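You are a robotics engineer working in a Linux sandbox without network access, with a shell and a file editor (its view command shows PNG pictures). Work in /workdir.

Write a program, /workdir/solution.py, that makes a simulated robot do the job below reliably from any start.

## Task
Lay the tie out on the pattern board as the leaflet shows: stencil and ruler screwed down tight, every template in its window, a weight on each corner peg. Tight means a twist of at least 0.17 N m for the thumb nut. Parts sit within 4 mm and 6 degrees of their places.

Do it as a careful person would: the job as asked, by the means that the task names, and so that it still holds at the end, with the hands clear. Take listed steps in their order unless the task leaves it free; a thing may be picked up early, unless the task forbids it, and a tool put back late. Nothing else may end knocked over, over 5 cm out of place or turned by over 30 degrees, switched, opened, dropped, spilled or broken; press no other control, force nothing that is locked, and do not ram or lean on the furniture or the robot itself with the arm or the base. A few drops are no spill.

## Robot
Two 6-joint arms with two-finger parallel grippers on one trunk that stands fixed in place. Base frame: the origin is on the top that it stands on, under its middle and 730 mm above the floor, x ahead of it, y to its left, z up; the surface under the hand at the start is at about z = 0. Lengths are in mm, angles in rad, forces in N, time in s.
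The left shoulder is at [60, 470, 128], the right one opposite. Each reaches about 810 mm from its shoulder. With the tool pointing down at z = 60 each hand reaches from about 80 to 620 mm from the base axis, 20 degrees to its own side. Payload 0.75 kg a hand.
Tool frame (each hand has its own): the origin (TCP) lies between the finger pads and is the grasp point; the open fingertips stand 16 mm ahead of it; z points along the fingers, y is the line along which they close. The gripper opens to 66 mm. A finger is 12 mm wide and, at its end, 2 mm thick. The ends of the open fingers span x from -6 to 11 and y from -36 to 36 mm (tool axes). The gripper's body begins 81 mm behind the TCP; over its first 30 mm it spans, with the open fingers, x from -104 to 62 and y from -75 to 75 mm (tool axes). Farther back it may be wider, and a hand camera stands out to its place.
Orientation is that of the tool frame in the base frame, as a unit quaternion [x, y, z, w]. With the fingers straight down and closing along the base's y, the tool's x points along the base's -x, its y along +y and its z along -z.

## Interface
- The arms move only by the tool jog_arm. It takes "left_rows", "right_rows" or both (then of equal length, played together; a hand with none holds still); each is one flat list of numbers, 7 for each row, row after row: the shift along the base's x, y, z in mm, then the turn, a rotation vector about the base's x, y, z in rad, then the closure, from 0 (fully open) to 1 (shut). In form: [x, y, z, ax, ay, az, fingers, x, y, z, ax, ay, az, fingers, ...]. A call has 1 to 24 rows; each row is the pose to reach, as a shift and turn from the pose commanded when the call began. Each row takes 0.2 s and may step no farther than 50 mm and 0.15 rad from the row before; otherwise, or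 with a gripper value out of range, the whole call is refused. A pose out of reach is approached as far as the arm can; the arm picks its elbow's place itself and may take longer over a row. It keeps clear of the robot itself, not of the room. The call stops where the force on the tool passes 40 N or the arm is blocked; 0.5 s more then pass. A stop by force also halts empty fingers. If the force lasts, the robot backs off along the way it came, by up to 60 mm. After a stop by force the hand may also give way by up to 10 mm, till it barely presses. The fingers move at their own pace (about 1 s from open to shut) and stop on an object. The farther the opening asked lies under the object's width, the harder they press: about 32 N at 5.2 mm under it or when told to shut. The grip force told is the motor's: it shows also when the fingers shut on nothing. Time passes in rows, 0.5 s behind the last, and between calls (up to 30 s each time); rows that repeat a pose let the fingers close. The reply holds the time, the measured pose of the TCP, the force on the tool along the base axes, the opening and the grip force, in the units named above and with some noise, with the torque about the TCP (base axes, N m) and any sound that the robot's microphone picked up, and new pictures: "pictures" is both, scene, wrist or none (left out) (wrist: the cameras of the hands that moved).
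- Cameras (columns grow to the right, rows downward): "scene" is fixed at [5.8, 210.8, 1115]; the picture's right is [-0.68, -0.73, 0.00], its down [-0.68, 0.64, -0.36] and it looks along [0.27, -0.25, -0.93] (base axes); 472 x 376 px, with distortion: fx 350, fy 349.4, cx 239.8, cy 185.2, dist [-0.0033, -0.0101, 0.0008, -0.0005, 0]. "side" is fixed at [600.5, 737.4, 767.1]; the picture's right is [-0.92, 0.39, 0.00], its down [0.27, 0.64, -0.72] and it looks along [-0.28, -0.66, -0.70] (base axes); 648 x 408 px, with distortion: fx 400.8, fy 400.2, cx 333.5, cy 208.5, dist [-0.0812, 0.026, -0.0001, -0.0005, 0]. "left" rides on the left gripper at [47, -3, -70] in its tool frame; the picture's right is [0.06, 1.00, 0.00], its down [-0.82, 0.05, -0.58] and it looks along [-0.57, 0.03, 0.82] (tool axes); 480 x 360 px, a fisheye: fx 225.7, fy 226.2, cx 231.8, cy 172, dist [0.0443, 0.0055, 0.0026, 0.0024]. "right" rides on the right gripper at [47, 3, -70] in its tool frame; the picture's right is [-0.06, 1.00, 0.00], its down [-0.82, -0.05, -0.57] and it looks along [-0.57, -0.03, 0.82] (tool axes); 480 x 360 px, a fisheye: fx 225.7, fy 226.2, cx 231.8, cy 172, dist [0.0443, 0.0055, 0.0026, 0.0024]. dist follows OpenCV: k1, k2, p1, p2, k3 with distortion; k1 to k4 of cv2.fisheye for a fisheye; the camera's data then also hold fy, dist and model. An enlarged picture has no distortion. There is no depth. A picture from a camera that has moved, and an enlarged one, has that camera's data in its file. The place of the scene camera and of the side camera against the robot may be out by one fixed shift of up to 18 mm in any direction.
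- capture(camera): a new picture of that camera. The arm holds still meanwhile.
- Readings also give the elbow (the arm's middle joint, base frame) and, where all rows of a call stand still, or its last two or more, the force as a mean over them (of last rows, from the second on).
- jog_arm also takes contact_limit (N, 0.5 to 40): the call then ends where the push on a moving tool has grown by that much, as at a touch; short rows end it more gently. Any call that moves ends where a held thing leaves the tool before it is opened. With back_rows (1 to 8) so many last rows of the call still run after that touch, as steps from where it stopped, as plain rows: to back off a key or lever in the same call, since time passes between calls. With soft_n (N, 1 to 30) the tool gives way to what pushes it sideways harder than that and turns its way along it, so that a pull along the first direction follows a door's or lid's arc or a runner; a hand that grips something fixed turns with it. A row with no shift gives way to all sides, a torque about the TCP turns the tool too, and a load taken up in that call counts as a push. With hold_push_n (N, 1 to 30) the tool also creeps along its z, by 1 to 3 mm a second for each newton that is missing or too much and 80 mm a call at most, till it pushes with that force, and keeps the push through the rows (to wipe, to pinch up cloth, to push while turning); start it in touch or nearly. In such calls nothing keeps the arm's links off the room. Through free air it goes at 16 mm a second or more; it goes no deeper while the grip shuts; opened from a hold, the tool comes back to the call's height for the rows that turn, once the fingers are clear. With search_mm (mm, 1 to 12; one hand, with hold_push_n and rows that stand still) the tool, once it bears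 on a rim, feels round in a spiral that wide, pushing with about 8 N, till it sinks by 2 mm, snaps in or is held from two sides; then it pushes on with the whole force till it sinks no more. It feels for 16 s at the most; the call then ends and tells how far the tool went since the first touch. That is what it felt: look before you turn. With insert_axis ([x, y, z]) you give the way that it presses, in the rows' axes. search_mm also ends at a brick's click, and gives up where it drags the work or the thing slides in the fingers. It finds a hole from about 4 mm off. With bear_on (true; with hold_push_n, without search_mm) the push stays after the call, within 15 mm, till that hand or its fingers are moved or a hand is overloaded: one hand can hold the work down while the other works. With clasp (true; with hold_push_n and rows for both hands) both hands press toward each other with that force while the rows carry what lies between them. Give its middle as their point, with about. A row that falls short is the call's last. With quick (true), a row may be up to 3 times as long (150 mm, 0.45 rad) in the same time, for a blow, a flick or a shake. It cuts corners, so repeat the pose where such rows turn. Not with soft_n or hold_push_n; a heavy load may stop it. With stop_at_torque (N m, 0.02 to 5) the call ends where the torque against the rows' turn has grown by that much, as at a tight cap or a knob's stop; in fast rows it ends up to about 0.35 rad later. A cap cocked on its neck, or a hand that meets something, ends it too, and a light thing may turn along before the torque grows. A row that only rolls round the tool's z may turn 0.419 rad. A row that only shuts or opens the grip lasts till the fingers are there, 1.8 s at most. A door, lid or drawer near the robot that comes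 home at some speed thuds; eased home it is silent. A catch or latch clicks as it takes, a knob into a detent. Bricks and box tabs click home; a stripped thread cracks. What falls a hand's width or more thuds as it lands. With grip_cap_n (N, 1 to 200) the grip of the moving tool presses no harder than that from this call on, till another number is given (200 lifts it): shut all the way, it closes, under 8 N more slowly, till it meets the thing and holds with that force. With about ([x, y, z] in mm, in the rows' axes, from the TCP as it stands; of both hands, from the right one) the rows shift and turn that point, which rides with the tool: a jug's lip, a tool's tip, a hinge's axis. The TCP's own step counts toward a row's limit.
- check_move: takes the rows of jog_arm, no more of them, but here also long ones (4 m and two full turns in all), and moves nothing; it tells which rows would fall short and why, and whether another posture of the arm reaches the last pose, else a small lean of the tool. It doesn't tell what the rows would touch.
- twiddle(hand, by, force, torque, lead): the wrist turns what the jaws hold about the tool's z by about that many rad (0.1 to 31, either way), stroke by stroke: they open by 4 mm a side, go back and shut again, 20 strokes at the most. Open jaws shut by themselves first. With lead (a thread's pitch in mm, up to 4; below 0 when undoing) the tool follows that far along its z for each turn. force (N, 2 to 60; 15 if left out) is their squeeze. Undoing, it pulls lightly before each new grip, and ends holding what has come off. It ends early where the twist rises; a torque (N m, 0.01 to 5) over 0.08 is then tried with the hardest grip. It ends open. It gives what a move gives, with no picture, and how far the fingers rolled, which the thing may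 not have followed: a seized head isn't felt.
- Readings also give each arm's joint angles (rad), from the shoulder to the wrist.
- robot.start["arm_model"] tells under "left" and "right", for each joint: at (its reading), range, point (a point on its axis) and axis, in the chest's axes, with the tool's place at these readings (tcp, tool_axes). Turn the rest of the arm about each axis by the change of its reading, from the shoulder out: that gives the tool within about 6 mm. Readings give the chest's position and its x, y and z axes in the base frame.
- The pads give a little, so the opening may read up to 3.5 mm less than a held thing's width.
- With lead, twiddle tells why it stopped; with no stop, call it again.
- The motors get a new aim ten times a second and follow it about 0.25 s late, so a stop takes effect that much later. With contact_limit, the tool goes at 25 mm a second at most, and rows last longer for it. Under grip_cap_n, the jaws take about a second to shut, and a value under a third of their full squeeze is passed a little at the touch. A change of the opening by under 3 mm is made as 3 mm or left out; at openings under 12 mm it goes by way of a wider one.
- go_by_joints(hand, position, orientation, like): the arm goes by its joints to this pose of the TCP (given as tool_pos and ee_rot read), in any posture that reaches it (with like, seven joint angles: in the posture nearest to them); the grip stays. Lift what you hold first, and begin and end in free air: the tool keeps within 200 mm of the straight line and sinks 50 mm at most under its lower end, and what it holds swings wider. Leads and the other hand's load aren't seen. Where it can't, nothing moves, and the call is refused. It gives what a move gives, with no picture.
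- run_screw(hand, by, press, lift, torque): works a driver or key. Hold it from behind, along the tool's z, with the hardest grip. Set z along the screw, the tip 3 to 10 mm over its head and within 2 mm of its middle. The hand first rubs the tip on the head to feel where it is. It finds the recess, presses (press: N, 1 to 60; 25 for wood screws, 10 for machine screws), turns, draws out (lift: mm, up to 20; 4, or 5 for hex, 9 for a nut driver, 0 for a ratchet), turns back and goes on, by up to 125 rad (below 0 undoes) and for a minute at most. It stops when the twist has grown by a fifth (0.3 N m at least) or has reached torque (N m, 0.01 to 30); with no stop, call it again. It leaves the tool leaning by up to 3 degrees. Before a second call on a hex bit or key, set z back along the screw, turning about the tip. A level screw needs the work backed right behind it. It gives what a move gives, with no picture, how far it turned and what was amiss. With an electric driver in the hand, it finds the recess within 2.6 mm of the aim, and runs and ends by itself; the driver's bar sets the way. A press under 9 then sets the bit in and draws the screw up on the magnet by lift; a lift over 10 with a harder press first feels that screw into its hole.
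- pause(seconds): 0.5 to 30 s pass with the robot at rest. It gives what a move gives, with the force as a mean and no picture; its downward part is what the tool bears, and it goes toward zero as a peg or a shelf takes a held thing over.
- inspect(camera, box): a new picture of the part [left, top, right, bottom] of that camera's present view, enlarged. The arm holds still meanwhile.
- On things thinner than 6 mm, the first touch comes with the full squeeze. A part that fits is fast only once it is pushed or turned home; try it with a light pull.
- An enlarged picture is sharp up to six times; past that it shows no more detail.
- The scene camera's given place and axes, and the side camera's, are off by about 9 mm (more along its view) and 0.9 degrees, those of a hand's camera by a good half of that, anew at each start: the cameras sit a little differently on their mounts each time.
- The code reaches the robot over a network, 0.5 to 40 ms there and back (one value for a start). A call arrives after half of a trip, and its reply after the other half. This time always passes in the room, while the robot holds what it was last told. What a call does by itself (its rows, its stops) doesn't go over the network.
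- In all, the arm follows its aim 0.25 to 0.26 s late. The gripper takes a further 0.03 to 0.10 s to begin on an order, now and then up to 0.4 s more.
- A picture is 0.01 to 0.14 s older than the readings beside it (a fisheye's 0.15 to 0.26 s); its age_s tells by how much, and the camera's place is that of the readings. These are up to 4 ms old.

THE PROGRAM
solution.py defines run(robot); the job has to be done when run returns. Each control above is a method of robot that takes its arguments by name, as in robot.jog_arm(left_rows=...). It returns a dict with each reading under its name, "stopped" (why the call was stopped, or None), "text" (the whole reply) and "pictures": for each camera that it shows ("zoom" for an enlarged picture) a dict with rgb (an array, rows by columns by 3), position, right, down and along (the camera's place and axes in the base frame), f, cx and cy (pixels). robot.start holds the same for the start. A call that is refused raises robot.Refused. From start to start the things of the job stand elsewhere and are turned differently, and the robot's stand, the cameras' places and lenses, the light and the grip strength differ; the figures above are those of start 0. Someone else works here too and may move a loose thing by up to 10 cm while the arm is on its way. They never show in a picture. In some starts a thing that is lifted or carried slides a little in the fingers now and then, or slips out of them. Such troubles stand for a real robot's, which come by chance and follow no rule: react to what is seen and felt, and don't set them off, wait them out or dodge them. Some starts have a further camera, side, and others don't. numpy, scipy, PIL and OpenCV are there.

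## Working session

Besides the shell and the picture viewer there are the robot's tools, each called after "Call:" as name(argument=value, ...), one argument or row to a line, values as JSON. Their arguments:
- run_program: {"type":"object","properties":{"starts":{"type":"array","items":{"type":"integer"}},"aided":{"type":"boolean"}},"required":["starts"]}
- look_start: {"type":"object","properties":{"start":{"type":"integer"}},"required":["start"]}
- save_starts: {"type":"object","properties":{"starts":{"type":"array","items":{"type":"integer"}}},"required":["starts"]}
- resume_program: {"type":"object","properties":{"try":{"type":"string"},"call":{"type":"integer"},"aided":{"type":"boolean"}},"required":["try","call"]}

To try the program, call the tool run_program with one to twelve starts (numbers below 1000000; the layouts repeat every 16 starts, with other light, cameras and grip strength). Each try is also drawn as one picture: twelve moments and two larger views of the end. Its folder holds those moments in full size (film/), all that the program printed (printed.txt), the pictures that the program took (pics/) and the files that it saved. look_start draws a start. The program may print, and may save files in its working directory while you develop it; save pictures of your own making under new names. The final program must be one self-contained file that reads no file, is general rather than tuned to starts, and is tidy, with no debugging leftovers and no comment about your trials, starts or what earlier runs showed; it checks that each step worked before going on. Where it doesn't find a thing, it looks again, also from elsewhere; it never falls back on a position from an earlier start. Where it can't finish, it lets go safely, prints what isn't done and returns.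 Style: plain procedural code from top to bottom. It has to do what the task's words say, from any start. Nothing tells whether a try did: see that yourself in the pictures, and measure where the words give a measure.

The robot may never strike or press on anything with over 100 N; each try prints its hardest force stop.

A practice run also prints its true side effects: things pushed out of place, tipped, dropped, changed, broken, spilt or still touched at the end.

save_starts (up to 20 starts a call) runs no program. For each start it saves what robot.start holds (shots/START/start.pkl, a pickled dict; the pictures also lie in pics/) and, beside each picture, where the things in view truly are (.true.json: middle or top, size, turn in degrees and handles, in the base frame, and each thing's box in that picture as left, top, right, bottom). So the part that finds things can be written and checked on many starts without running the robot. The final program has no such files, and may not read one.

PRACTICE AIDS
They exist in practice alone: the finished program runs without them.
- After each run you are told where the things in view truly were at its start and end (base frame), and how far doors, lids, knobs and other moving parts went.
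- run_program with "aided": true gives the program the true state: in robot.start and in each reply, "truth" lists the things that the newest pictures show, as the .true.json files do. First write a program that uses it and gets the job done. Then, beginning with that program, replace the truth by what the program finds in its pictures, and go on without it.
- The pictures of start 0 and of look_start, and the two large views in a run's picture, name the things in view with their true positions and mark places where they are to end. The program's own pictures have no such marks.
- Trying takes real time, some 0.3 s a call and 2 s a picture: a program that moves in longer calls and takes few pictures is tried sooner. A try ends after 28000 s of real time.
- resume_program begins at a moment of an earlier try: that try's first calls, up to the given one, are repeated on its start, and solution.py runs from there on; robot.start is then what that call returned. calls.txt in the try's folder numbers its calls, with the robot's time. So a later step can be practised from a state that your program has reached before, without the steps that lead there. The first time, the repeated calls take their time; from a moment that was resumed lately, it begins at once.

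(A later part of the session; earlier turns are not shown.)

```bash
cd /workdir && ls -la . dev runs && cat dev/p1_vision.py
```

```text
.:
total 40
drwxr-xr-x  8 agent agent 4096 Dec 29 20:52 .
drwxr-xr-x 22 root  root  4096 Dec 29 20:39 ..
drwxr-xr-x  2 agent agent 4096 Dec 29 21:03 dev
drwxr-xr-x  2 agent agent 4096 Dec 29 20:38 pics
drwxr-xr-x  9 agent agent 4096 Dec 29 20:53 runs
drwxr-xr-x 18 agent agent 4096 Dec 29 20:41 shots
-rw-r--r--  1 agent agent 3469 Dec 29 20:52 solution.py
drwxr-xr-x  3 agent agent 4096 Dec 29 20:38 start0
drwxr-xr-x  2 agent agent 4096 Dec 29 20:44 v

dev:
total 1660
drwxr-xr-x 2 agent agent    4096 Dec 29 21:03 .
drwxr-xr-x 8 agent agent    4096 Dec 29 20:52 ..
-rw-r--r-- 1 agent agent    1630 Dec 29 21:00 c1.py
-rw-r--r-- 1 agent agent     746 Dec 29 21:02 dv.py
-rw-r--r-- 1 agent agent    1115 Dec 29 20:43 e1.py
-rw-r--r-- 1 agent agent    1751 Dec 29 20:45 e2.py
-rw-r--r-- 1 agent agent    1737 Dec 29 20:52 e3.py
-rw-r--r-- 1 agent agent    6146 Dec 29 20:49 eng0.py
-rw-r--r-- 1 agent agent    1337 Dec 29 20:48 g1.py
-rw-r--r-- 1 agent agent    1362 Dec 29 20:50 g2.pkl
-rw-r--r-- 1 agent agent    2937 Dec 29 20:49 g2.py
-rw-r--r-- 1 agent agent    2832 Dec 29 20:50 g3.py
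-rw-r--r-- 1 agent agent    2088 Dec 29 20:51 g4.py
-rw-r--r-- 1 agent agent     496 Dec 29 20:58 g5.py
-rw-r--r-- 1 agent agent    1145 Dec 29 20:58 g6.py
-rw-r--r-- 1 agent agent    2820 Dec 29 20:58 g7.py
-rw-r--r-- 1 agent agent    1235 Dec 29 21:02 k1.py
-rw-r--r-- 1 agent agent    2177 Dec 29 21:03 k2.py
-rw-r--r-- 1 agent agent 1583548 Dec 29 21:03 kin.pkl
-rw-r--r-- 1 agent agent     768 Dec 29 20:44 mont.py
-rw-r--r-- 1 agent agent    1506 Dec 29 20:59 mounts.pkl
-rw-r--r-- 1 agent agent   23997 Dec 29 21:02 p1_vision.py
-rw-r--r-- 1 agent agent    1732 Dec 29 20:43 x_lib.py

runs:
total 36
drwxr-xr-x 9 agent agent 4096 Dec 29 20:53 .
drwxr-xr-x 8 agent agent 4096 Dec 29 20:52 ..
drwxr-xr-x 3 agent agent 4096 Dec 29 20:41 002_start2
drwxr-xr-x 4 agent agent 4096 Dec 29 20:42 003_start0
drwxr-xr-x 4 agent agent 4096 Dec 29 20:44 004_start0
drwxr-xr-x 4 agent agent 4096 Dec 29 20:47 005_start3
drwxr-xr-x 4 agent agent 4096 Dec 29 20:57 006_start12
drwxr-xr-x 4 agent agent 4096 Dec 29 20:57 006_start4
drwxr-xr-x 4 agent agent 4096 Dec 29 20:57 006_start8
"""Lays the tie out on the pattern board in the leaflet's order.

Every part is found by fitting its edges in the pictures. The board also serves to calibrate the arms, and each part
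is brought to its place by what the hand's camera sees. Lengths are in mm, poses are 4 x 4 matrices.
"""
import cv2
import numpy as np
from numpy.linalg import inv, norm
from scipy.spatial import ConvexHull
from scipy.spatial.transform import Rotation

# ---------------------------------------------------------------- geometry

EX, EY, EZ = np.eye(3)


def unit(v):
    v = np.asarray(v, float)
    return v / (norm(v, axis=-1, keepdims=True) + 1e-12)


def turn(vector):
    return Rotation.from_rotvec(vector).as_matrix()


def turn_of(matrix):
    return Rotation.from_matrix(matrix[:3, :3]).as_rotvec()


def frame(place=(0, 0, 0), axes=np.eye(3)):
    pose = np.eye(4)
    pose[:3, :3], pose[:3, 3] = axes, place
    return pose


def flat(x, y, z, yaw=0.0):
    return frame((x, y, z), turn(EZ * yaw))


def carried(pose, points):
    return np.asarray(points, float) @ pose[:3, :3].T + pose[:3, 3]


def yaw_of(pose):
    return np.arctan2(pose[1, 0] - pose[0, 1], pose[0, 0] + pose[1, 1])


def tilt_of(pose):
    return np.arccos(np.clip(pose[2, 2], -1, 1))


def wrapped(angle):
    return (angle + np.pi) % (2 * np.pi) - np.pi


def screw(twist):
    """The motion of a twist (shift, turn), or of many."""
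    v, w = twist[..., :3], twist[..., 3:]
    a = norm(w, axis=-1, keepdims=True) + 1e-5
    wv = np.cross(w, v)
    pose = np.zeros(twist.shape[:-1] + (4, 4))
    pose[..., :3, :3] = turn(w)
    pose[..., :3, 3] = v + (1 - np.cos(a)) / a ** 2 * wv + (a - np.sin(a)) / a ** 3 * np.cross(w, wv)
    pose[..., 3, 3] = 1
    return pose


def twist_of(pose):
    w, p = turn_of(pose), pose[:3, 3]
    a = norm(w) + 1e-4
    wp = np.cross(w, p)
    return np.r_[p - wp / 2 + (1 - a / 2 / np.tan(a / 2)) / a ** 2 * np.cross(w, wp), w]


def adjoint(pose):
    """Takes twists from the axes of a pose into those in which the pose is given."""
    axes = pose[:3, :3]
    return np.block([[axes, np.cross(pose[:3, 3], axes.T).T], [np.zeros((3, 3)), axes]])


def doubt(pose, shift, degrees):
    """The covariance of a pose that may be off by so much along and about its own axes."""
    root = adjoint(pose) * np.r_[np.ones(3) * shift, np.ones(3) * np.radians(degrees)]
    return root @ root.T


def clipped(polygon, normal, level):
    kept = []
    for a, b in zip(polygon, np.roll(polygon, -1, 0)):
        s, t = a @ normal - level, b @ normal - level
        if s <= 0:
            kept.append(a)
        if s * t < 0:
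            kept.append(a + (b - a) * s / (s - t))
    return np.array(kept)


def outward(polygon):
    """The side normals of an anticlockwise polygon."""
    sides = np.roll(polygon, -1, 0) - polygon
    return unit(np.c_[sides[:, 1], -sides[:, 0]])


def inset(polygon, gap):
    normals = outward(polygon)
    levels = (normals * polygon).sum(1) - gap
    return np.array([np.linalg.solve(normals[[i - 1, i]], levels[[i - 1, i]]) for i in range(len(polygon))])


def centroid(polygon):
    following = np.roll(polygon, -1, 0)
    areas = polygon[:, 0] * following[:, 1] - polygon[:, 1] * following[:, 0]
    return (polygon + following).T @ areas / 3 / areas.sum()


def rectangle(half_x, half_y, x=0.0, y=0.0):
    return np.array([(1, 1), (-1, 1), (-1, -1), (1, -1)]) * [half_x, half_y] + [x, y]


def circle(radius, x=0.0, y=0.0, sides=28):
    angles = np.arange(sides) * 2 * np.pi / sides
    return np.c_[x + radius * np.cos(angles), y + radius * np.sin(angles)]


def raised(polygon, *heights):
    return np.vstack([np.c_[polygon, np.full(len(polygon), z)] for z in heights])


# ---------------------------------------------------------------- shapes: edge samples and the bodies that hide them

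SHARP, SMOOTH, PRINTED = range(3)
SAMPLE_KEYS = ('point', 'along', 'face', 'other', 'radius', 'kind', 'tint', 'body')


def edge(a, b, face, other, tint, spacing, kind=SHARP, radius=0.0, body=-1):
    """Samples on the edge from a to b between two faces. A rounded edge is kept as the axis of its rounding."""
    a, b, face, other = (np.array(v, float) for v in (a, b, face, other))
    length = norm(b - a)
    count = max(1, int(round(length / spacing)))
    margin = min(0.45, (0.6 + 1.2 * radius) / length)
    steps = margin + (1 - 2 * margin) * (np.arange(count) + 0.5) / count
    points = a + steps[:, None] * (b - a) - radius * (face + other) / (1 + max(face @ other, -0.7))
    values = (unit(b - a), face, other, radius, kind, tint, body)
    shape = {key: np.array([value] * count) for key, value in zip(SAMPLE_KEYS[1:], values)}
    return dict(shape, point=points, hulls=[], plates=[])


def joined(*shapes):
    whole = {key: np.concatenate([shape[key] for shape in shapes]) for key in SAMPLE_KEYS}
    firsts = np.cumsum([0] + [len(shape['hulls']) for shape in shapes])
    whole['body'] = np.concatenate([np.where(s['body'] < 0, -1, s['body'] + n) for s, n in zip(shapes, firsts)])
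    whole['hulls'] = [hull for shape in shapes for hull in shape['hulls']]
    whole['plates'] = [plate for shape in shapes for plate in shape['plates']]
    return whole


def placed(shape, pose):
    moved = dict(shape, point=carried(pose, shape['point']))
    for key in ('along', 'face', 'other'):
        moved[key] = shape[key] @ pose[:3, :3].T
    back = inv(pose)
    moved['hulls'] = [planes @ back for planes in shape['hulls']]
    moved['plates'] = [(into @ back, mask, thickness) for into, mask, thickness in shape['plates']]
    return moved


def only(shape, keep):
    return dict(shape, **{key: shape[key][keep] for key in SAMPLE_KEYS})


def blind(shape):
    """The shape as a thing that hides others but isn't looked for."""
    return only(shape, slice(0))


def solid(corners, tint, spacing, radius=0.0):
    hull = ConvexHull(corners)
    edges = []
    for i, triangle in enumerate(hull.simplices):
        for k, j in enumerate(hull.neighbors[i]):
            face, other = hull.equations[i, :3], hull.equations[j, :3]
            if j > i and face @ other < 0.9999:
                a, b = corners[np.delete(triangle, k)]
                edges.append(edge(a, b, face, other, tint, spacing, SMOOTH if face @ other > 0.6 else SHARP, radius, 0))
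    return dict(joined(*edges), hulls=[np.unique(hull.equations.round(5), axis=0)])


def plate(rim, holes, thickness, tint, spacing):
    """A plate with holes whose underside lies at z = 0."""
    edges = []
    mask = np.zeros((1200, 1200), np.uint8)
    for polygon, sign in [(rim, 1)] + [(hole, -1) for hole in holes]:
        cv2.fillPoly(mask, [np.round((polygon * 4 + 600) * 16).astype(np.int32)], int(sign > 0), shift=4)
        for a, b, normal in zip(polygon, np.roll(polygon, -1, 0), outward(polygon) * sign):
            step = spacing if sign > 0 else spacing / 2
            edges.append(edge([*a, thickness], [*b, thickness], EZ, [*normal, 0], tint, step))
            edges.append(edge([*a, 0], [*b, 0], -EZ, [*normal, 0], tint, step))
    return dict(joined(*edges), plates=[(np.eye(4), cv2.erode(mask, np.ones((3, 3))), thickness)])


def printed(points, z, tint, spacing, closed=True):
    pairs = list(zip(points, np.roll(points, -1, 0)))[:None if closed else -1]
    return joined(*[edge([*a, z], [*b, z], EZ, EZ, tint, spacing, PRINTED) for a, b in pairs])


def crossed(shape, eye, ends, own=None):
    """Which of the sight lines from the eye to these points pass through the shape."""
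    hit = np.zeros(len(ends), bool)
    for number, planes in enumerate(shape['hulls']):
        start, slope = planes[:, :3] @ eye + planes[:, 3], (ends - eye) @ planes[:, :3].T
        with np.errstate(divide='ignore', invalid='ignore'):
            cut = -start / slope
        enters, leaves = np.where(slope < 0, cut, 0).max(1), np.where(slope >= 0, cut, 0.999).min(1)
        hit |= (enters < np.minimum(leaves, 0.999)) & (True if own is None else own != number)
    for into, mask, thickness in shape['plates']:
        start, slope = carried(into, eye), (ends - eye) @ into[:3, :3].T
        for z in (0, thickness):
            cut = (z - start[2]) / (slope[:, 2] + 1e-9)
            cell = np.clip(np.round((start[:2] + cut[:, None] * slope[:, :2]) * 4 + 600), 0, 1199).astype(int)
            hit |= (cut > 0) & (cut < 0.999) & (mask[cell[:, 1], cell[:, 0]] > 0)
    return hit


# ---------------------------------------------------------------- the parts

MAT_TOP, BOARD_TOP, STENCIL_THICK, RULER_THICK = 9.0, 21.0, 4.0, 5.0
STUD_HIGH, PEG_HIGH, NUT_HIGH, WEIGHT_THICK, HANDLE_TOP = 25.0, 15.0, 15.0, 5.0, 24.0
STUDS = [(-63.0, 95.0), (-63.0, -95.0)]
PEGS = [(75.0, 158.0), (75.0, -158.0), (-75.0, 158.0), (-75.0, -158.0)]
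TIE_AXIS = np.array([22.0, 0.0])
TIE = np.array([(21, 100), (-21, 100), (-12, 64), (-31, -66), (0, -103), (31, -66), (12, 64)], float)
COLLAR = np.array([(27, 103), (19.5, 72), (54, 58), (43, 100)])
CUT = np.array([0.45, 1.0])
STENCIL_HANDLE = (-21.0, 0.0)


def blade(upper, lower):
    return clipped(clipped(TIE[2:], CUT, upper), -CUT, -lower)


WINDOWS = {name: polygon + TIE_AXIS for name, polygon in {
    'red': TIE[[0, 1, 2, 6]], 'blue': blade(200, 24), 'yellow': blade(24, -15), 'purple': blade(-15, -54),
    'orange': blade(-54, -200), 'teal': COLLAR, 'pink': (COLLAR * [-1, 1])[::-1]}.items()}
OPENINGS = [TIE + TIE_AXIS, WINDOWS['teal'], WINDOWS['pink']]


def template_shape(colour):
    window = WINDOWS[colour]
    return joined(solid(raised(inset(window, 0.4) - centroid(window), 0, 8), colour, 1.5, 0.8),
                  solid(raised(rectangle(7, 5), 4, HANDLE_TOP), colour, 2.0, 1.0))


def board_shape():
    slab = solid(raised(rectangle(110, 190), -12, 0), 'pale', 5.0, 0.5)
    pegs = [solid(np.vstack([raised(circle(8, *at), 0, PEG_HIGH - 3), raised(circle(5.6, *at), PEG_HIGH)]), 'wood', 3.0)
            for at in PEGS]
    studs = [blind(solid(raised(circle(3.3, *at, sides=8), 0, STUD_HIGH), 'steel', 9.0)) for at in STUDS]
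    cuts = [WINDOWS['red'][2:], WINDOWS['yellow'][[0, -1]], WINDOWS['purple'][[0, -1]], WINDOWS['orange'][[0, -1]],
            np.array([(0, 100), (0, -188)]) + TIE_AXIS]
    lines = [printed(polygon, 0, 'ink', 4.0) for polygon in OPENINGS] + [printed(c, 0, 'ink', 4.0, False) for c in cuts]
    return joined(only(slab, slab['point'][:, 2] > -1), *pegs, *studs, *lines)


def stencil_shape():
    holes = [circle(3.4, *at, sides=12) for at in STUDS]
    handle = solid(raised(rectangle(6, 16, *STENCIL_HANDLE), 2, HANDLE_TOP), 'green', 9.0, 1.0)
    return joined(plate(rectangle(88, 120), OPENINGS + holes, STENCIL_THICK, 'green', 5.0), blind(handle))


def finger_shape(opening):
    """The outlines of both fingers in the tool frame, and their bodies with a little to spare."""
    pieces = []
    for side in (-1, 1):
        def at(*points):
            return (np.array(points, float) + [0, opening / 2, 0]) * [1, side, 1]
        near, far, far_end, outer, outer_end = at((4.9, 0, 16), (-4.9, 0, 16), (-27.2, 6.2, -45), (4.9, 1.8, 16), (14.2, 22, -30))
        pieces.append(edge(near, far, -side * EY, EZ, 'dark', 1.0))
        pieces.append(edge(far, far_end, -side * EY, -EX + 0.37 * EZ, 'dark', 2.0))
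        pieces.append(edge(outer, outer_end, EX + 0.2 * EZ, side * EY + 0.44 * EZ, 'dark', 1.5))
        blade_ = at((5.6, -0.7, 16.6), (-5.6, -0.7, 16.6), (5.6, 2.6, 16.6), (-5.6, 2.6, 16.6),
                    (-34, 7, -62), (22, 7, -62), (22, 37, -62), (-34, 37, -62))
        root = at(*[(x, y, z) for x, z in ((13, -36), (21, -43), (25, -55), (22, -80), (-20, -80)) for y in (6, 45)])
        pieces += [blind(solid(blade_, 'dark', 50.0)), blind(solid(root, 'dark', 50.0))]
    return joined(*pieces)


SHAPES = {colour: template_shape(colour) for colour in WINDOWS}
SHAPES.update(board=board_shape(), stencil=stencil_shape())

# ---------------------------------------------------------------- pictures

# Hue, its tolerance, and the least and greatest strength, in the plane of log(red / green) and log(blue / green).
TINTS = {'blue': (123, 24, 0.27, 9), 'purple': (58, 17, 0.3, 9), 'pink': (25, 15, 0.24, 9), 'red': (-4, 15, 0.5, 9),
         'orange': (-47, 15, 0.56, 9), 'yellow': (-80, 13, 0.58, 9), 'brass': (-75, 16, 0.62, 9),
         'teal': (177, 28, 0.28, 9), 'green': (-128, 30, 0.125, 0.7), 'stripe': (-115, 25, 0.3, 9),
         'wood': (-58, 22, 0.2, 1.0)}


def ramp(value, middle, width):
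    return np.clip(0.5 + (value - middle) / width, 0, 1)


def likeness(rgb, tint):
    """How well white-balanced colours agree with a tint, from 0 to 1."""
    level = rgb.mean(-1)
    if tint == 'dark':
        return 1 - ramp(level, 85, 70)
    logs = np.log(np.maximum(rgb, 0) + 8)
    a, b = logs[..., 0] - logs[..., 1], logs[..., 2] - logs[..., 1]
    strength = np.hypot(a, b)
    if tint in ('pale', 'steel', 'ink'):
        return (1 - ramp(strength, 0.19, 0.1)) * ramp(level, 105 if tint == 'pale' else 75, 70)
    hue, tolerance, least, most = TINTS[tint]
    off = np.abs(wrapped(np.arctan2(b, a) - np.radians(hue)))
    return ((1 - ramp(np.degrees(off), tolerance, 0.6 * tolerance)) * ramp(strength, least, 0.5 * least)
            * (1 - ramp(strength, most, 0.3 * most)) * ramp(level, 14, 12))


def white_of(rgb):
    """The colour cast of a picture, from its bright and nearly neutral pixels."""
    logs = np.log(cv2.blur(rgb, (3, 3))[::3, ::3].reshape(-1, 3) + 8.0)
    cast = (logs - logs[:, 1:2])[(logs[:, 1] > 4.8) & (logs.max(1) < 5.52)]
    cast = cast[np.abs(cast - [0.08, 0, -0.06]).max(1) < 0.16]
    return np.exp(np.median(cast, 0) if len(cast) > 50 else [0.08, 0, -0.06]).astype(np.float32)


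def read_pose(picture):
    u, _, v = np.linalg.svd(np.array([picture['right'], picture['down'], picture['along']], float).T)
    return frame(picture['position'], u @ v)


def prepared(picture, white, blockers=()):
    """A picture ready for fitting. The blockers are shapes in the camera's axes that may hide what is looked for."""
    image = cv2.GaussianBlur(picture['rgb'].astype(np.float32) / white, (0, 0), 0.7)
    return dict(picture, image=image, blockers=list(blockers), maps={})


def project(view, points):
    x, y, z = points[..., 0], points[..., 1], points[..., 2]
    if view.get('model') == 'fisheye':
        k, r = view['dist'], np.hypot(x, y) + 1e-9
        angle = np.arctan2(r, z)
        square = np.minimum(angle ** 2, 2.5)
        scale = angle * (1 + square * (k[0] + square * (k[1] + square * (k[2] + square * k[3])))) / r
    else:
        scale = 1 / np.maximum(z, 1e-3)
        if view.get('model') == 'radial':
            square = np.minimum((x * x + y * y) * scale ** 2, 2.0)
            scale = scale * (1 + square * (view['dist'][0] + square * view['dist'][1]))
    return np.stack([view['f'] * x * scale + view['cx'], view.get('fy', view['f']) * y * scale + view['cy']], -1)


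def sight(view, pixels):
    """The directions in which pixels look, in the camera's axes."""
    wanted = (np.asarray(pixels, float) - [view['cx'], view['cy']]) / view['f']
    guess = wanted.copy()
    for _ in range(8):
        r = norm(guess, axis=-1, keepdims=True) + 1e-9
        angle = r if view.get('model') == 'fisheye' else np.arctan(r)
        rays = np.concatenate([np.sin(angle) * guess / r, np.cos(angle)], -1)
        guess = guess + 0.85 * (wanted - (project(view, rays) - [view['cx'], view['cy']]) / view['f'])
    return rays


def inside(view, pixels, margin=5):
    rows, columns = view['image'].shape[:2]
    x, y = pixels[..., 0], pixels[..., 1]
    within = (x > margin) & (x < columns - 1 - margin) & (y > margin) & (y < rows - 1 - margin)
    if view.get('model') == 'fisheye':
        within &= np.hypot(x - view['cx'], y - view['cy']) < 1.08 * view['f'] - margin
    return within


def sampled(image, pixels):
    pixels = np.clip(pixels, -9, 4000).astype(np.float32)
    return cv2.remap(image, pixels[..., 0], pixels[..., 1], cv2.INTER_LINEAR)


def outline(view, shape, pose, most=700):
    """The edge samples that the camera can see of a shape at this pose (in the camera's axes)."""
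    eye = inv(pose)[:3, 3]
    back = unit(eye - shape['point'])
    front, other = (shape['face'] * back).sum(1), (shape['other'] * back).sum(1)
    rim = (front > 0) != (other > 0)
    keep = rim | (shape['kind'] != SMOOTH) & (np.minimum(front, other) > 0.17)
    keep &= inside(view, project(view, carried(pose, shape['point'])))
    part, back, rim = only(shape, keep), back[keep], rim[keep]
    between = unit(part['face'] + part['other'])
    across = unit(np.cross(part['along'], back))
    across *= np.where((across * between).sum(1, keepdims=True) < 0, -1, 1)
    points = part['point'] + part['radius'][:, None] * np.where(rim[:, None], across, between)
    seen = carried(pose, points)
    free = ~crossed(shape, eye, points + 0.3 * back, part['body'])
    for blocker in view['blockers']:
        free &= ~crossed(blocker, np.zeros(3), seen * 0.995)
    chosen = np.flatnonzero(free)
    chosen = chosen[np.linspace(0, len(chosen) - 1, min(most, len(chosen))).astype(int)]
    seen, pixels = seen[chosen], project(view, seen[chosen])
    tangent = unit(project(view, seen + 0.05 * part['along'][chosen] @ pose[:3, :3].T) - pixels)
    normal = np.c_[tangent[:, 1], -tangent[:, 0]]
    beside = project(view, seen + 0.05 * across[chosen] @ pose[:3, :3].T) - pixels
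    normal *= np.where((normal * beside).sum(1, keepdims=True) < 0, -1, 1)
    return {'point': seen, 'pixel': pixels, 'normal': normal, 'tint': part['tint'][chosen], 'rim': rim[chosen],
            'printed': part['kind'][chosen] == PRINTED}


def edge_candidates(view, line, reach):
    """For each sample, the places along its normal where the picture has an edge, and how well each suits it."""
    steps = np.arange(-reach - 4, reach + 4.1, 1.0)
    tangent = np.c_[-line['normal'][:, 1], line['normal'][:, 0]]
    track = line['pixel'][:, None] + steps[:, None] * line['normal'][:, None]
    rgb = sum(sampled(view['image'], track + shift * tangent[:, None]) for shift in (-1.2, 0, 1.2)) / 3
    level = rgb[..., :2].mean(-1)

    def at(values, shift):
        return values[:, 3 + shift:values.shape[1] - 3 + shift]

    ridge = (at(level, -2) + at(level, 2)) / 2 - at(level, 0)
    power = np.where(line['printed'][:, None], ridge, norm(at(rgb, 1) - at(rgb, -1), axis=-1))
    suits = np.zeros_like(power)
    for tint in np.unique(line['tint']):
        rows = line['tint'] == tint
        like, tone = likeness(rgb[rows], tint), level[rows]
        within, beyond = np.maximum(at(like, -2), at(like, -3)), np.minimum(at(like, 2), at(like, 3))
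        lighter = ramp(at(tone, -2) - at(tone, 2), 0, 8)
        if tint == 'ink':
            fit = np.minimum(at(like, -3), at(like, 3)) * ramp(np.minimum(at(tone, -3), at(tone, 3)) - at(tone, 0), 2, 3)
        elif tint == 'dark':
            fit = within * (1 - lighter)
        elif tint == 'pale':
            fit = within * (0.3 + 0.7 * lighter)
        elif tint == 'steel':
            fit = within
        else:
            fit = within * np.where(line['rim'][rows, None], 1 - 0.85 * beyond, 0.35 * beyond)
        suits[rows] = fit
    left, middle, right = power[:, :-2], power[:, 1:-1], power[:, 2:]
    peak = (middle > left) & (middle >= right) & (middle > 2)
    offsets = steps[4:-4] + np.clip(0.5 * (left - right) / np.minimum(left - 2 * middle + right, -1e-6), -1, 1)
    enough = np.where(line['printed'][:, None], 5.0, 16.0)
    return offsets, peak * suits[:, 1:-1] * middle ** 2 / (middle ** 2 + enough ** 2) * inside(view, track[:, 4:-4], 3)


def fit(view, shape, pose, spread, reach=8, start=None):
    """Fits a shape to a picture, from an expected pose in the camera's axes and its covariance.

    Gives the pose, what the picture tells of it (an information matrix), the share of the outline that is matched,
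    and the number of matched samples.
    """
    expected, firmness = pose, inv(spread)
    pose = pose if start is None else start
    result = {'pose': pose, 'told': np.zeros((6, 6)), 'share': 0.0, 'count': 0}
    for span in [r for r in (40, 24, 14, 8) if r < reach * 0.8] * (reach > 8) + [4, 3][reach < 5:] + [2]:
        span = reach if result['count'] == 0 else span
        line = outline(view, shape, pose)
        if len(line['point']) < 8:
            return dict(result, share=0.0, count=0)
        offsets, merit = edge_candidates(view, line, span)
        slope = np.stack([((project(view, line['point'] + 0.02 * e) - line['pixel']) * line['normal']).sum(1) / 0.02
                          for e in np.eye(3)], -1)
        slope = np.c_[slope, np.cross(line['point'], slope)]
        strayed, step, rows = twist_of(pose @ inv(expected)), np.zeros(6), np.arange(len(slope))
        worth = min(1.0, 60 / len(rows)) / 0.5 ** 2
        for width in np.geomspace(max(span * 0.6, 1.0), max(span * 0.15, 0.7), 6):
            pull = merit * np.exp(-0.5 * ((offsets - (slope @ step)[:, None]) / width) ** 2)
            best = pull.argmax(1)
            weight = pull[rows, best]
            told = worth * (slope.T * weight) @ slope
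            step = np.linalg.solve(told + firmness, worth * slope.T @ (weight * offsets[rows, best]) - firmness @ strayed)
        pose = screw(step) @ pose
        matched = (merit * (np.abs(offsets - (slope @ step)[:, None]) < 1.5)).max(1) > 0.3
        telling = line['rim'] | line['printed']
        result = {'pose': pose, 'told': told, 'count': max(1, int(matched.sum())),
                  'share': matched[telling].sum() / max(8, telling.sum())}
    return result


def tint_map(view, tint, blur):
    """Slopes of a picture's likeness to a tint; for ink, the closeness of a thin dark line."""
    if (tint, 0) not in view['maps']:
        like = likeness(view['image'], tint)
        if tint == 'ink':
            level = view['image'][..., :2].mean(-1)
            dip = cv2.morphologyEx(level, cv2.MORPH_BLACKHAT, np.ones((5, 5)))
            like = ramp(dip, 12, 14) * cv2.erode(cv2.dilate(like, np.ones((5, 5))), np.ones((9, 9)))
        view['maps'][tint, 0] = like.astype(np.float32)
    if blur and (tint, blur) not in view['maps']:
        soft = cv2.GaussianBlur(view['maps'][tint, 0], (0, 0), blur) * blur
        view['maps'][tint, blur] = soft if tint == 'ink' else np.dstack(np.gradient(soft)[::-1]) * 2.5
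    return view['maps'][tint, blur]


def agreement(view, line, motions, blur):
    """How well an outline lies on the picture's edges after each of many motions."""
    pixels = project(view, line['point'] @ motions[:, :3, :3].transpose(0, 2, 1) + motions[:, None, :3, 3])
    total = np.zeros(len(motions))
    for tint in np.unique(line['tint']):
        rows = (line['tint'] == tint) & (line['rim'] | (tint == 'ink'))
        if rows.any():
            values = sampled(tint_map(view, tint, blur), pixels[:, rows])
            total += (np.minimum(values, 0.6) if tint == 'ink' else -(values * line['normal'][rows]).sum(-1)).sum(1)
    return total


def search(view, shape, pose, spread, tries=3):
    """Like fit, for a pose that may be far off: tries many poses and narrows them down before fitting."""
    random = np.random.default_rng(0)
    line = outline(view, shape, pose, 160)
    if len(line['point']) < 8:
        return {'pose': pose, 'told': np.zeros((6, 6)), 'share': 0.0, 'count': 0}
    root = np.linalg.cholesky(spread + 1e-12 * np.eye(6))
    kept = np.zeros((1, 6))
    for count, scale, blur in ((6000, 1.2, 7), (2500, 0.35, 4), (2000, 0.15, 2)):
        trial = kept[random.integers(len(kept), size=count)] + scale * random.normal(size=(count, 6))
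        motions = screw(trial @ root.T)
        score = agreement(view, line, motions, blur) - 0.002 * len(line['point']) * (trial ** 2).sum(1)
        order = np.argsort(-score)[:40]
        kept = trial[order]
    fits = [fit(view, shape, pose, spread, 8, motions[i] @ pose) for i in order[[0, 4, 15, 30][:tries]]]
    return max(fits, key=lambda found: found['share'] * np.sqrt(found['count']))
```

```bash
cd /workdir && cat dev/x_lib.py dev/mont.py dev/dv.py dev/k2.py dev/e3.py
```

```text
import numpy as np, pickle, cv2
from scipy.spatial.transform import Rotation as Rot
LOG=[]
ST={}
DOWN=np.diag([-1.,1,-1])
def rz(a): return Rot.from_rotvec([0,0,a]).as_matrix()
def rv(v): return Rot.from_rotvec(v).as_matrix()
def call(robot,name,tag='',**kw):
    r=getattr(robot,name)(**kw)
    if 'left_tool_pos' in r: ST['r']=r
    LOG.append(dict(name=name,tag=tag,kw=kw,r=r,st={k:v for k,v in ST['r'].items() if k not in('pictures','text')}))
    if r.get('stopped'): print('STOPPED',tag,r['stopped'])
    for l in r['text'].split('\n'):
        if 'reach' in l: print(tag,l)
    return r
def pose(h):
    r=ST['r']; return np.array(r[h+'_tool_pos']),Rot.from_quat(r[h+'_ee_rot']).as_matrix()
GRIP={'left':0.,'right':0.}
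def goto(robot,h,p,R,tag='',step=40,astep=0.12,hold=1,**kw):
    p0,R0=pose(h); d=np.array(p,float)-p0; w=Rot.from_matrix(R@R0.T).as_rotvec()
    n=int(max(1,np.ceil(np.linalg.norm(d)/step),np.ceil(np.linalg.norm(w)/astep)))
    if n+hold>24:
        goto(robot,h,p0+d/2,rv(w/2)@R0,step=step,astep=astep); return goto(robot,h,p,R,tag,step,astep,hold,**kw)
    rows=[]
    for i in list(range(1,n+1))+[n]*hold: rows+=[*(d*i/n),*(w*i/n),GRIP[h]]
    return call(robot,'jog_arm',tag,**{h+'_rows':[float(x) for x in rows]},**kw)
def save(): pickle.dump(LOG,open('log.pkl','wb'))
def look(robot,h,target,dist,yaw,lean,tag,boxes=((120,52,344,276),)):
    # camera axis through target
    R=rz(yaw)@rv([0,-lean,0])@DOWN
    al=np.array([-0.57,0,0.82]); c=np.array([47,0,-70.])
    p=np.array(target,float)-R@(c+al*dist)
    goto(robot,h,p,R,tag); goto(robot,h,p,R,tag)
    call(robot,'capture',tag,camera=h)
    for b in boxes: call(robot,'inspect',tag,camera=h,box=list(b))
    print(tag,np.round(p),pose(h)[0])
import sys,pickle,cv2,numpy as np
def mont(ims,path,cols=3,size=None,labels=None):
    H=max(i.shape[0] for i in ims); W=max(i.shape[1] for i in ims)
    rows=(len(ims)+cols-1)//cols
    o=np.zeros((rows*H,cols*W,3),np.uint8)
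    for k,i in enumerate(ims):
        y,x=(k//cols)*H,(k%cols)*W
        o[y:y+i.shape[0],x:x+i.shape[1]]=i
        if labels: cv2.putText(o,str(labels[k]),(x+3,y+14),0,0.5,(255,255,0),1)
    if size: o=cv2.resize(o,None,fx=size,fy=size,interpolation=cv2.INTER_CUBIC if size>1 else cv2.INTER_AREA)
    cv2.imwrite(path,o[:,:,::-1])
def pics(log,cam=None):
    out=[]
    for i,e in enumerate(log):
        for c,p in (e['r'].get('pictures') or {}).items():
            if cam is None or c in cam: out.append((i,e['tag'],c,p))
    return out
import sys,pickle,time; sys.path.insert(0,'/workdir/dev')
from mont import *
np.set_printoptions(suppress=True,precision=2,linewidth=170)
def tool_pose(st,h):
    from scipy.spatial.transform import Rotation
    T=np.eye(4); T[:3,:3]=Rotation.from_quat(st[h+'_ee_rot']).as_matrix(); T[:3,3]=st[h+'_tool_pos']; return T
def show(M,view,items,s=1):
    im=cv2.resize(view['rgb'],None,fx=s,fy=s,interpolation=cv2.INTER_CUBIC) if s!=1 else view['rgb'].copy()
    for k,(shape,T) in enumerate(items):
        ln=M.outline(view,shape,T)
        for u,r in zip(ln['pixel'],ln['rim']|ln['printed']):
            x,y=((u+.5)*s-.5).round().astype(int); im[y:y+2,x:x+2]=[(255,0,0),(0,255,255),(255,255,0),(0,0,255)][k%4] if r else (255,0,255)
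    return im
from dv import *
from p1_vision import *
from scipy.optimize import least_squares
K=pickle.load(open('dev/kin.pkl','rb'))
J=[0,1,3,4,5,6]
def chain(am,q):
    T=np.eye(4); tw=[]; Ts=[]
    for k,j in enumerate(J):
        a=unit(am['axis'][j]); p=np.array(am['point'][j])+[0,0,128]; t=np.r_[np.cross(p,a),a]
        tw.append(adjoint(T)@t); T=T@screw(t*(q[k]-am['at'][j])); Ts.append(T)
    u,_,v=np.linalg.svd(np.array(am['tool_axes']).T)
    return T@frame(np.array(am['tcp'])+[0,0,128],u@v),np.array(tw),Ts
def feats(am,q):
    T,tw,Ts=chain(am,q)
    el=carried(Ts[1],np.array(am['point'][3])+[0,0,128]); wr=carried(T,[0,0,-200]); 
    def tq(j,p): return -(tw[j,:3]+np.cross(tw[j,3:],p))[2]/1000   # torque of unit weight
    return el,wr,T,tw,tq
def setup(k):
    G=K[k]; am=G['am']; D=[d for d in G['D'] if d['fit']['share']>.7]
    for d in D:
        d['q6']=d['q'][J]; Tf,tw,Ts=chain(am,d['q6']); d['tw']=tw; d['fk']=Tf
        el,wr,T,tw,tq=feats(am,d['q6'])
        d['g']=np.array([tq(1,el),tq(1,wr),tq(1,T[:3,3]),tq(2,wr),tq(2,T[:3,3]),tq(3,T[:3,3]),tq(4,T[:3,3])])
    return G,am,D
if __name__=='__main__':
  for k in K:
    G,am,D=setup(k)
    e=np.array([twist_of(inv(d['T'])@d['fk']) for d in D]); print(k,'fk vs reading',np.abs(e[:,:3]).max(0),np.degrees(np.abs(e[:,3:]).max(0)))
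    C=[d for d in D if d['tag']=='cal']
    def pred(v,d,ng):
        dq=v[:6].copy(); g=d['g']*v[15:22]*ng; dq[1]+=g[:3].sum(); dq[2]+=g[3:5].sum(); dq[3]+=g[5]; dq[4]+=g[6]
        return chain(am,d['q6']+dq)[0]@inv(d['fk'])@d['T']@G['X']@screw(v[6:12])
    def err(v,d,ng):
        B=G['B']@flat(v[12],v[13],0,v[14]); Xv=G['X']@screw(v[6:12]); return twist_of(inv(pred(v,d,ng)@inv(Xv))@B@inv(d['fit']['pose'])@inv(Xv))
    for ng in(0,1):
        r=least_squares(lambda v:np.r_[np.concatenate([err(v,d,ng)*[1,1,1,200,200,200] for d in C]),v[12:15]*[3,3,300],v[15:22]*1,v[11]*30,v[9:12]*30],np.zeros(22),loss='soft_l1')
        E=np.array([err(r.x,d,ng) for d in C]); Xv=G['X']@screw(r.x[6:12])
        print('  rms',E[:,:3].std(0),np.degrees(E[:,3:].std(0)),'dq',np.degrees(r.x[:6]),'dX',Xv[:3,3]-G['X'][:3,3],np.degrees(turn_of(Xv@inv(G['X']))),'g',np.degrees(r.x[15:22]))
def grip(robot,h,c,tag='grip'):
    GRIP[h]=c
    return call(robot,'jog_arm',tag,**{h+'_rows':[0,0,0,0,0,0,c]*2})
def run(robot):
    ST['r']=robot.start
    LOG.append(dict(name='start',tag='start',kw={},r=robot.start,st=robot.start))
    b=np.array([t for t in robot.start['truth'] if t['name']=='pattern board'][0]['centre']); b[2]=21
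    rng=np.random.default_rng(1)
    goto(robot,'left',[330,420,220],DOWN)
    for h in('right','left'):
        s=1 if h=='left' else -1
        goto(robot,h,[300,b[1]+s*80,160],rz(-s*0.9)@DOWN)
        goto(robot,h,[330,b[1]+s*80,75],rz(-s*0.9)@DOWN)
        for c in (0,0.4,0.8,0):
            grip(robot,h,c)
            call(robot,'capture','fing',camera=h)
            call(robot,'inspect','fing',camera=h,box=[112,90,352,330])
        goto(robot,h,[330,b[1]+s*80,120],rz(-s*0.9)@DOWN)
        sh=np.array([60,s*470,128.])
        n=0
        while n<36:
            tgt=b+[rng.uniform(-70,50),s*rng.uniform(-40,150),0]
            az=np.arctan2(tgt[1]-sh[1],tgt[0]-sh[0])
            lean=rv(rz(az)@[rng.uniform(-.3,.3),-rng.uniform(-0.15,0.55),0])
            R=lean@rz(az+rng.uniform(-1.9,1.9))@DOWN
            p=tgt-R@(np.array([47,0,-70.])+np.array([-0.57,0,0.82])*rng.uniform(170,270))
            w=p-R[:,2]*200
            if p[2]<85 or np.linalg.norm(w-sh)>585 or p[0]>440 or p[0]<200: continue
            goto(robot,h,p,R,'cal',pictures='wrist'); n+=1
        p=b+[-40,s*90,80]; R=rz(-s*0.9)@DOWN
        goto(robot,h,p,R,'cal',pictures='wrist')
        for d in [(1,0,0)]*3+[(-1,0,0)]*4+[(0,1,0)]*3+[(0,-1,0)]*4+[(0,0,-4)]*2+[(0,0,4)]*2:
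            call(robot,'jog_arm','step',**{h+'_rows':[*d,0,0,0,0]*2},pictures='wrist')
        goto(robot,h,[330,s*420,200],DOWN)
    save()
```

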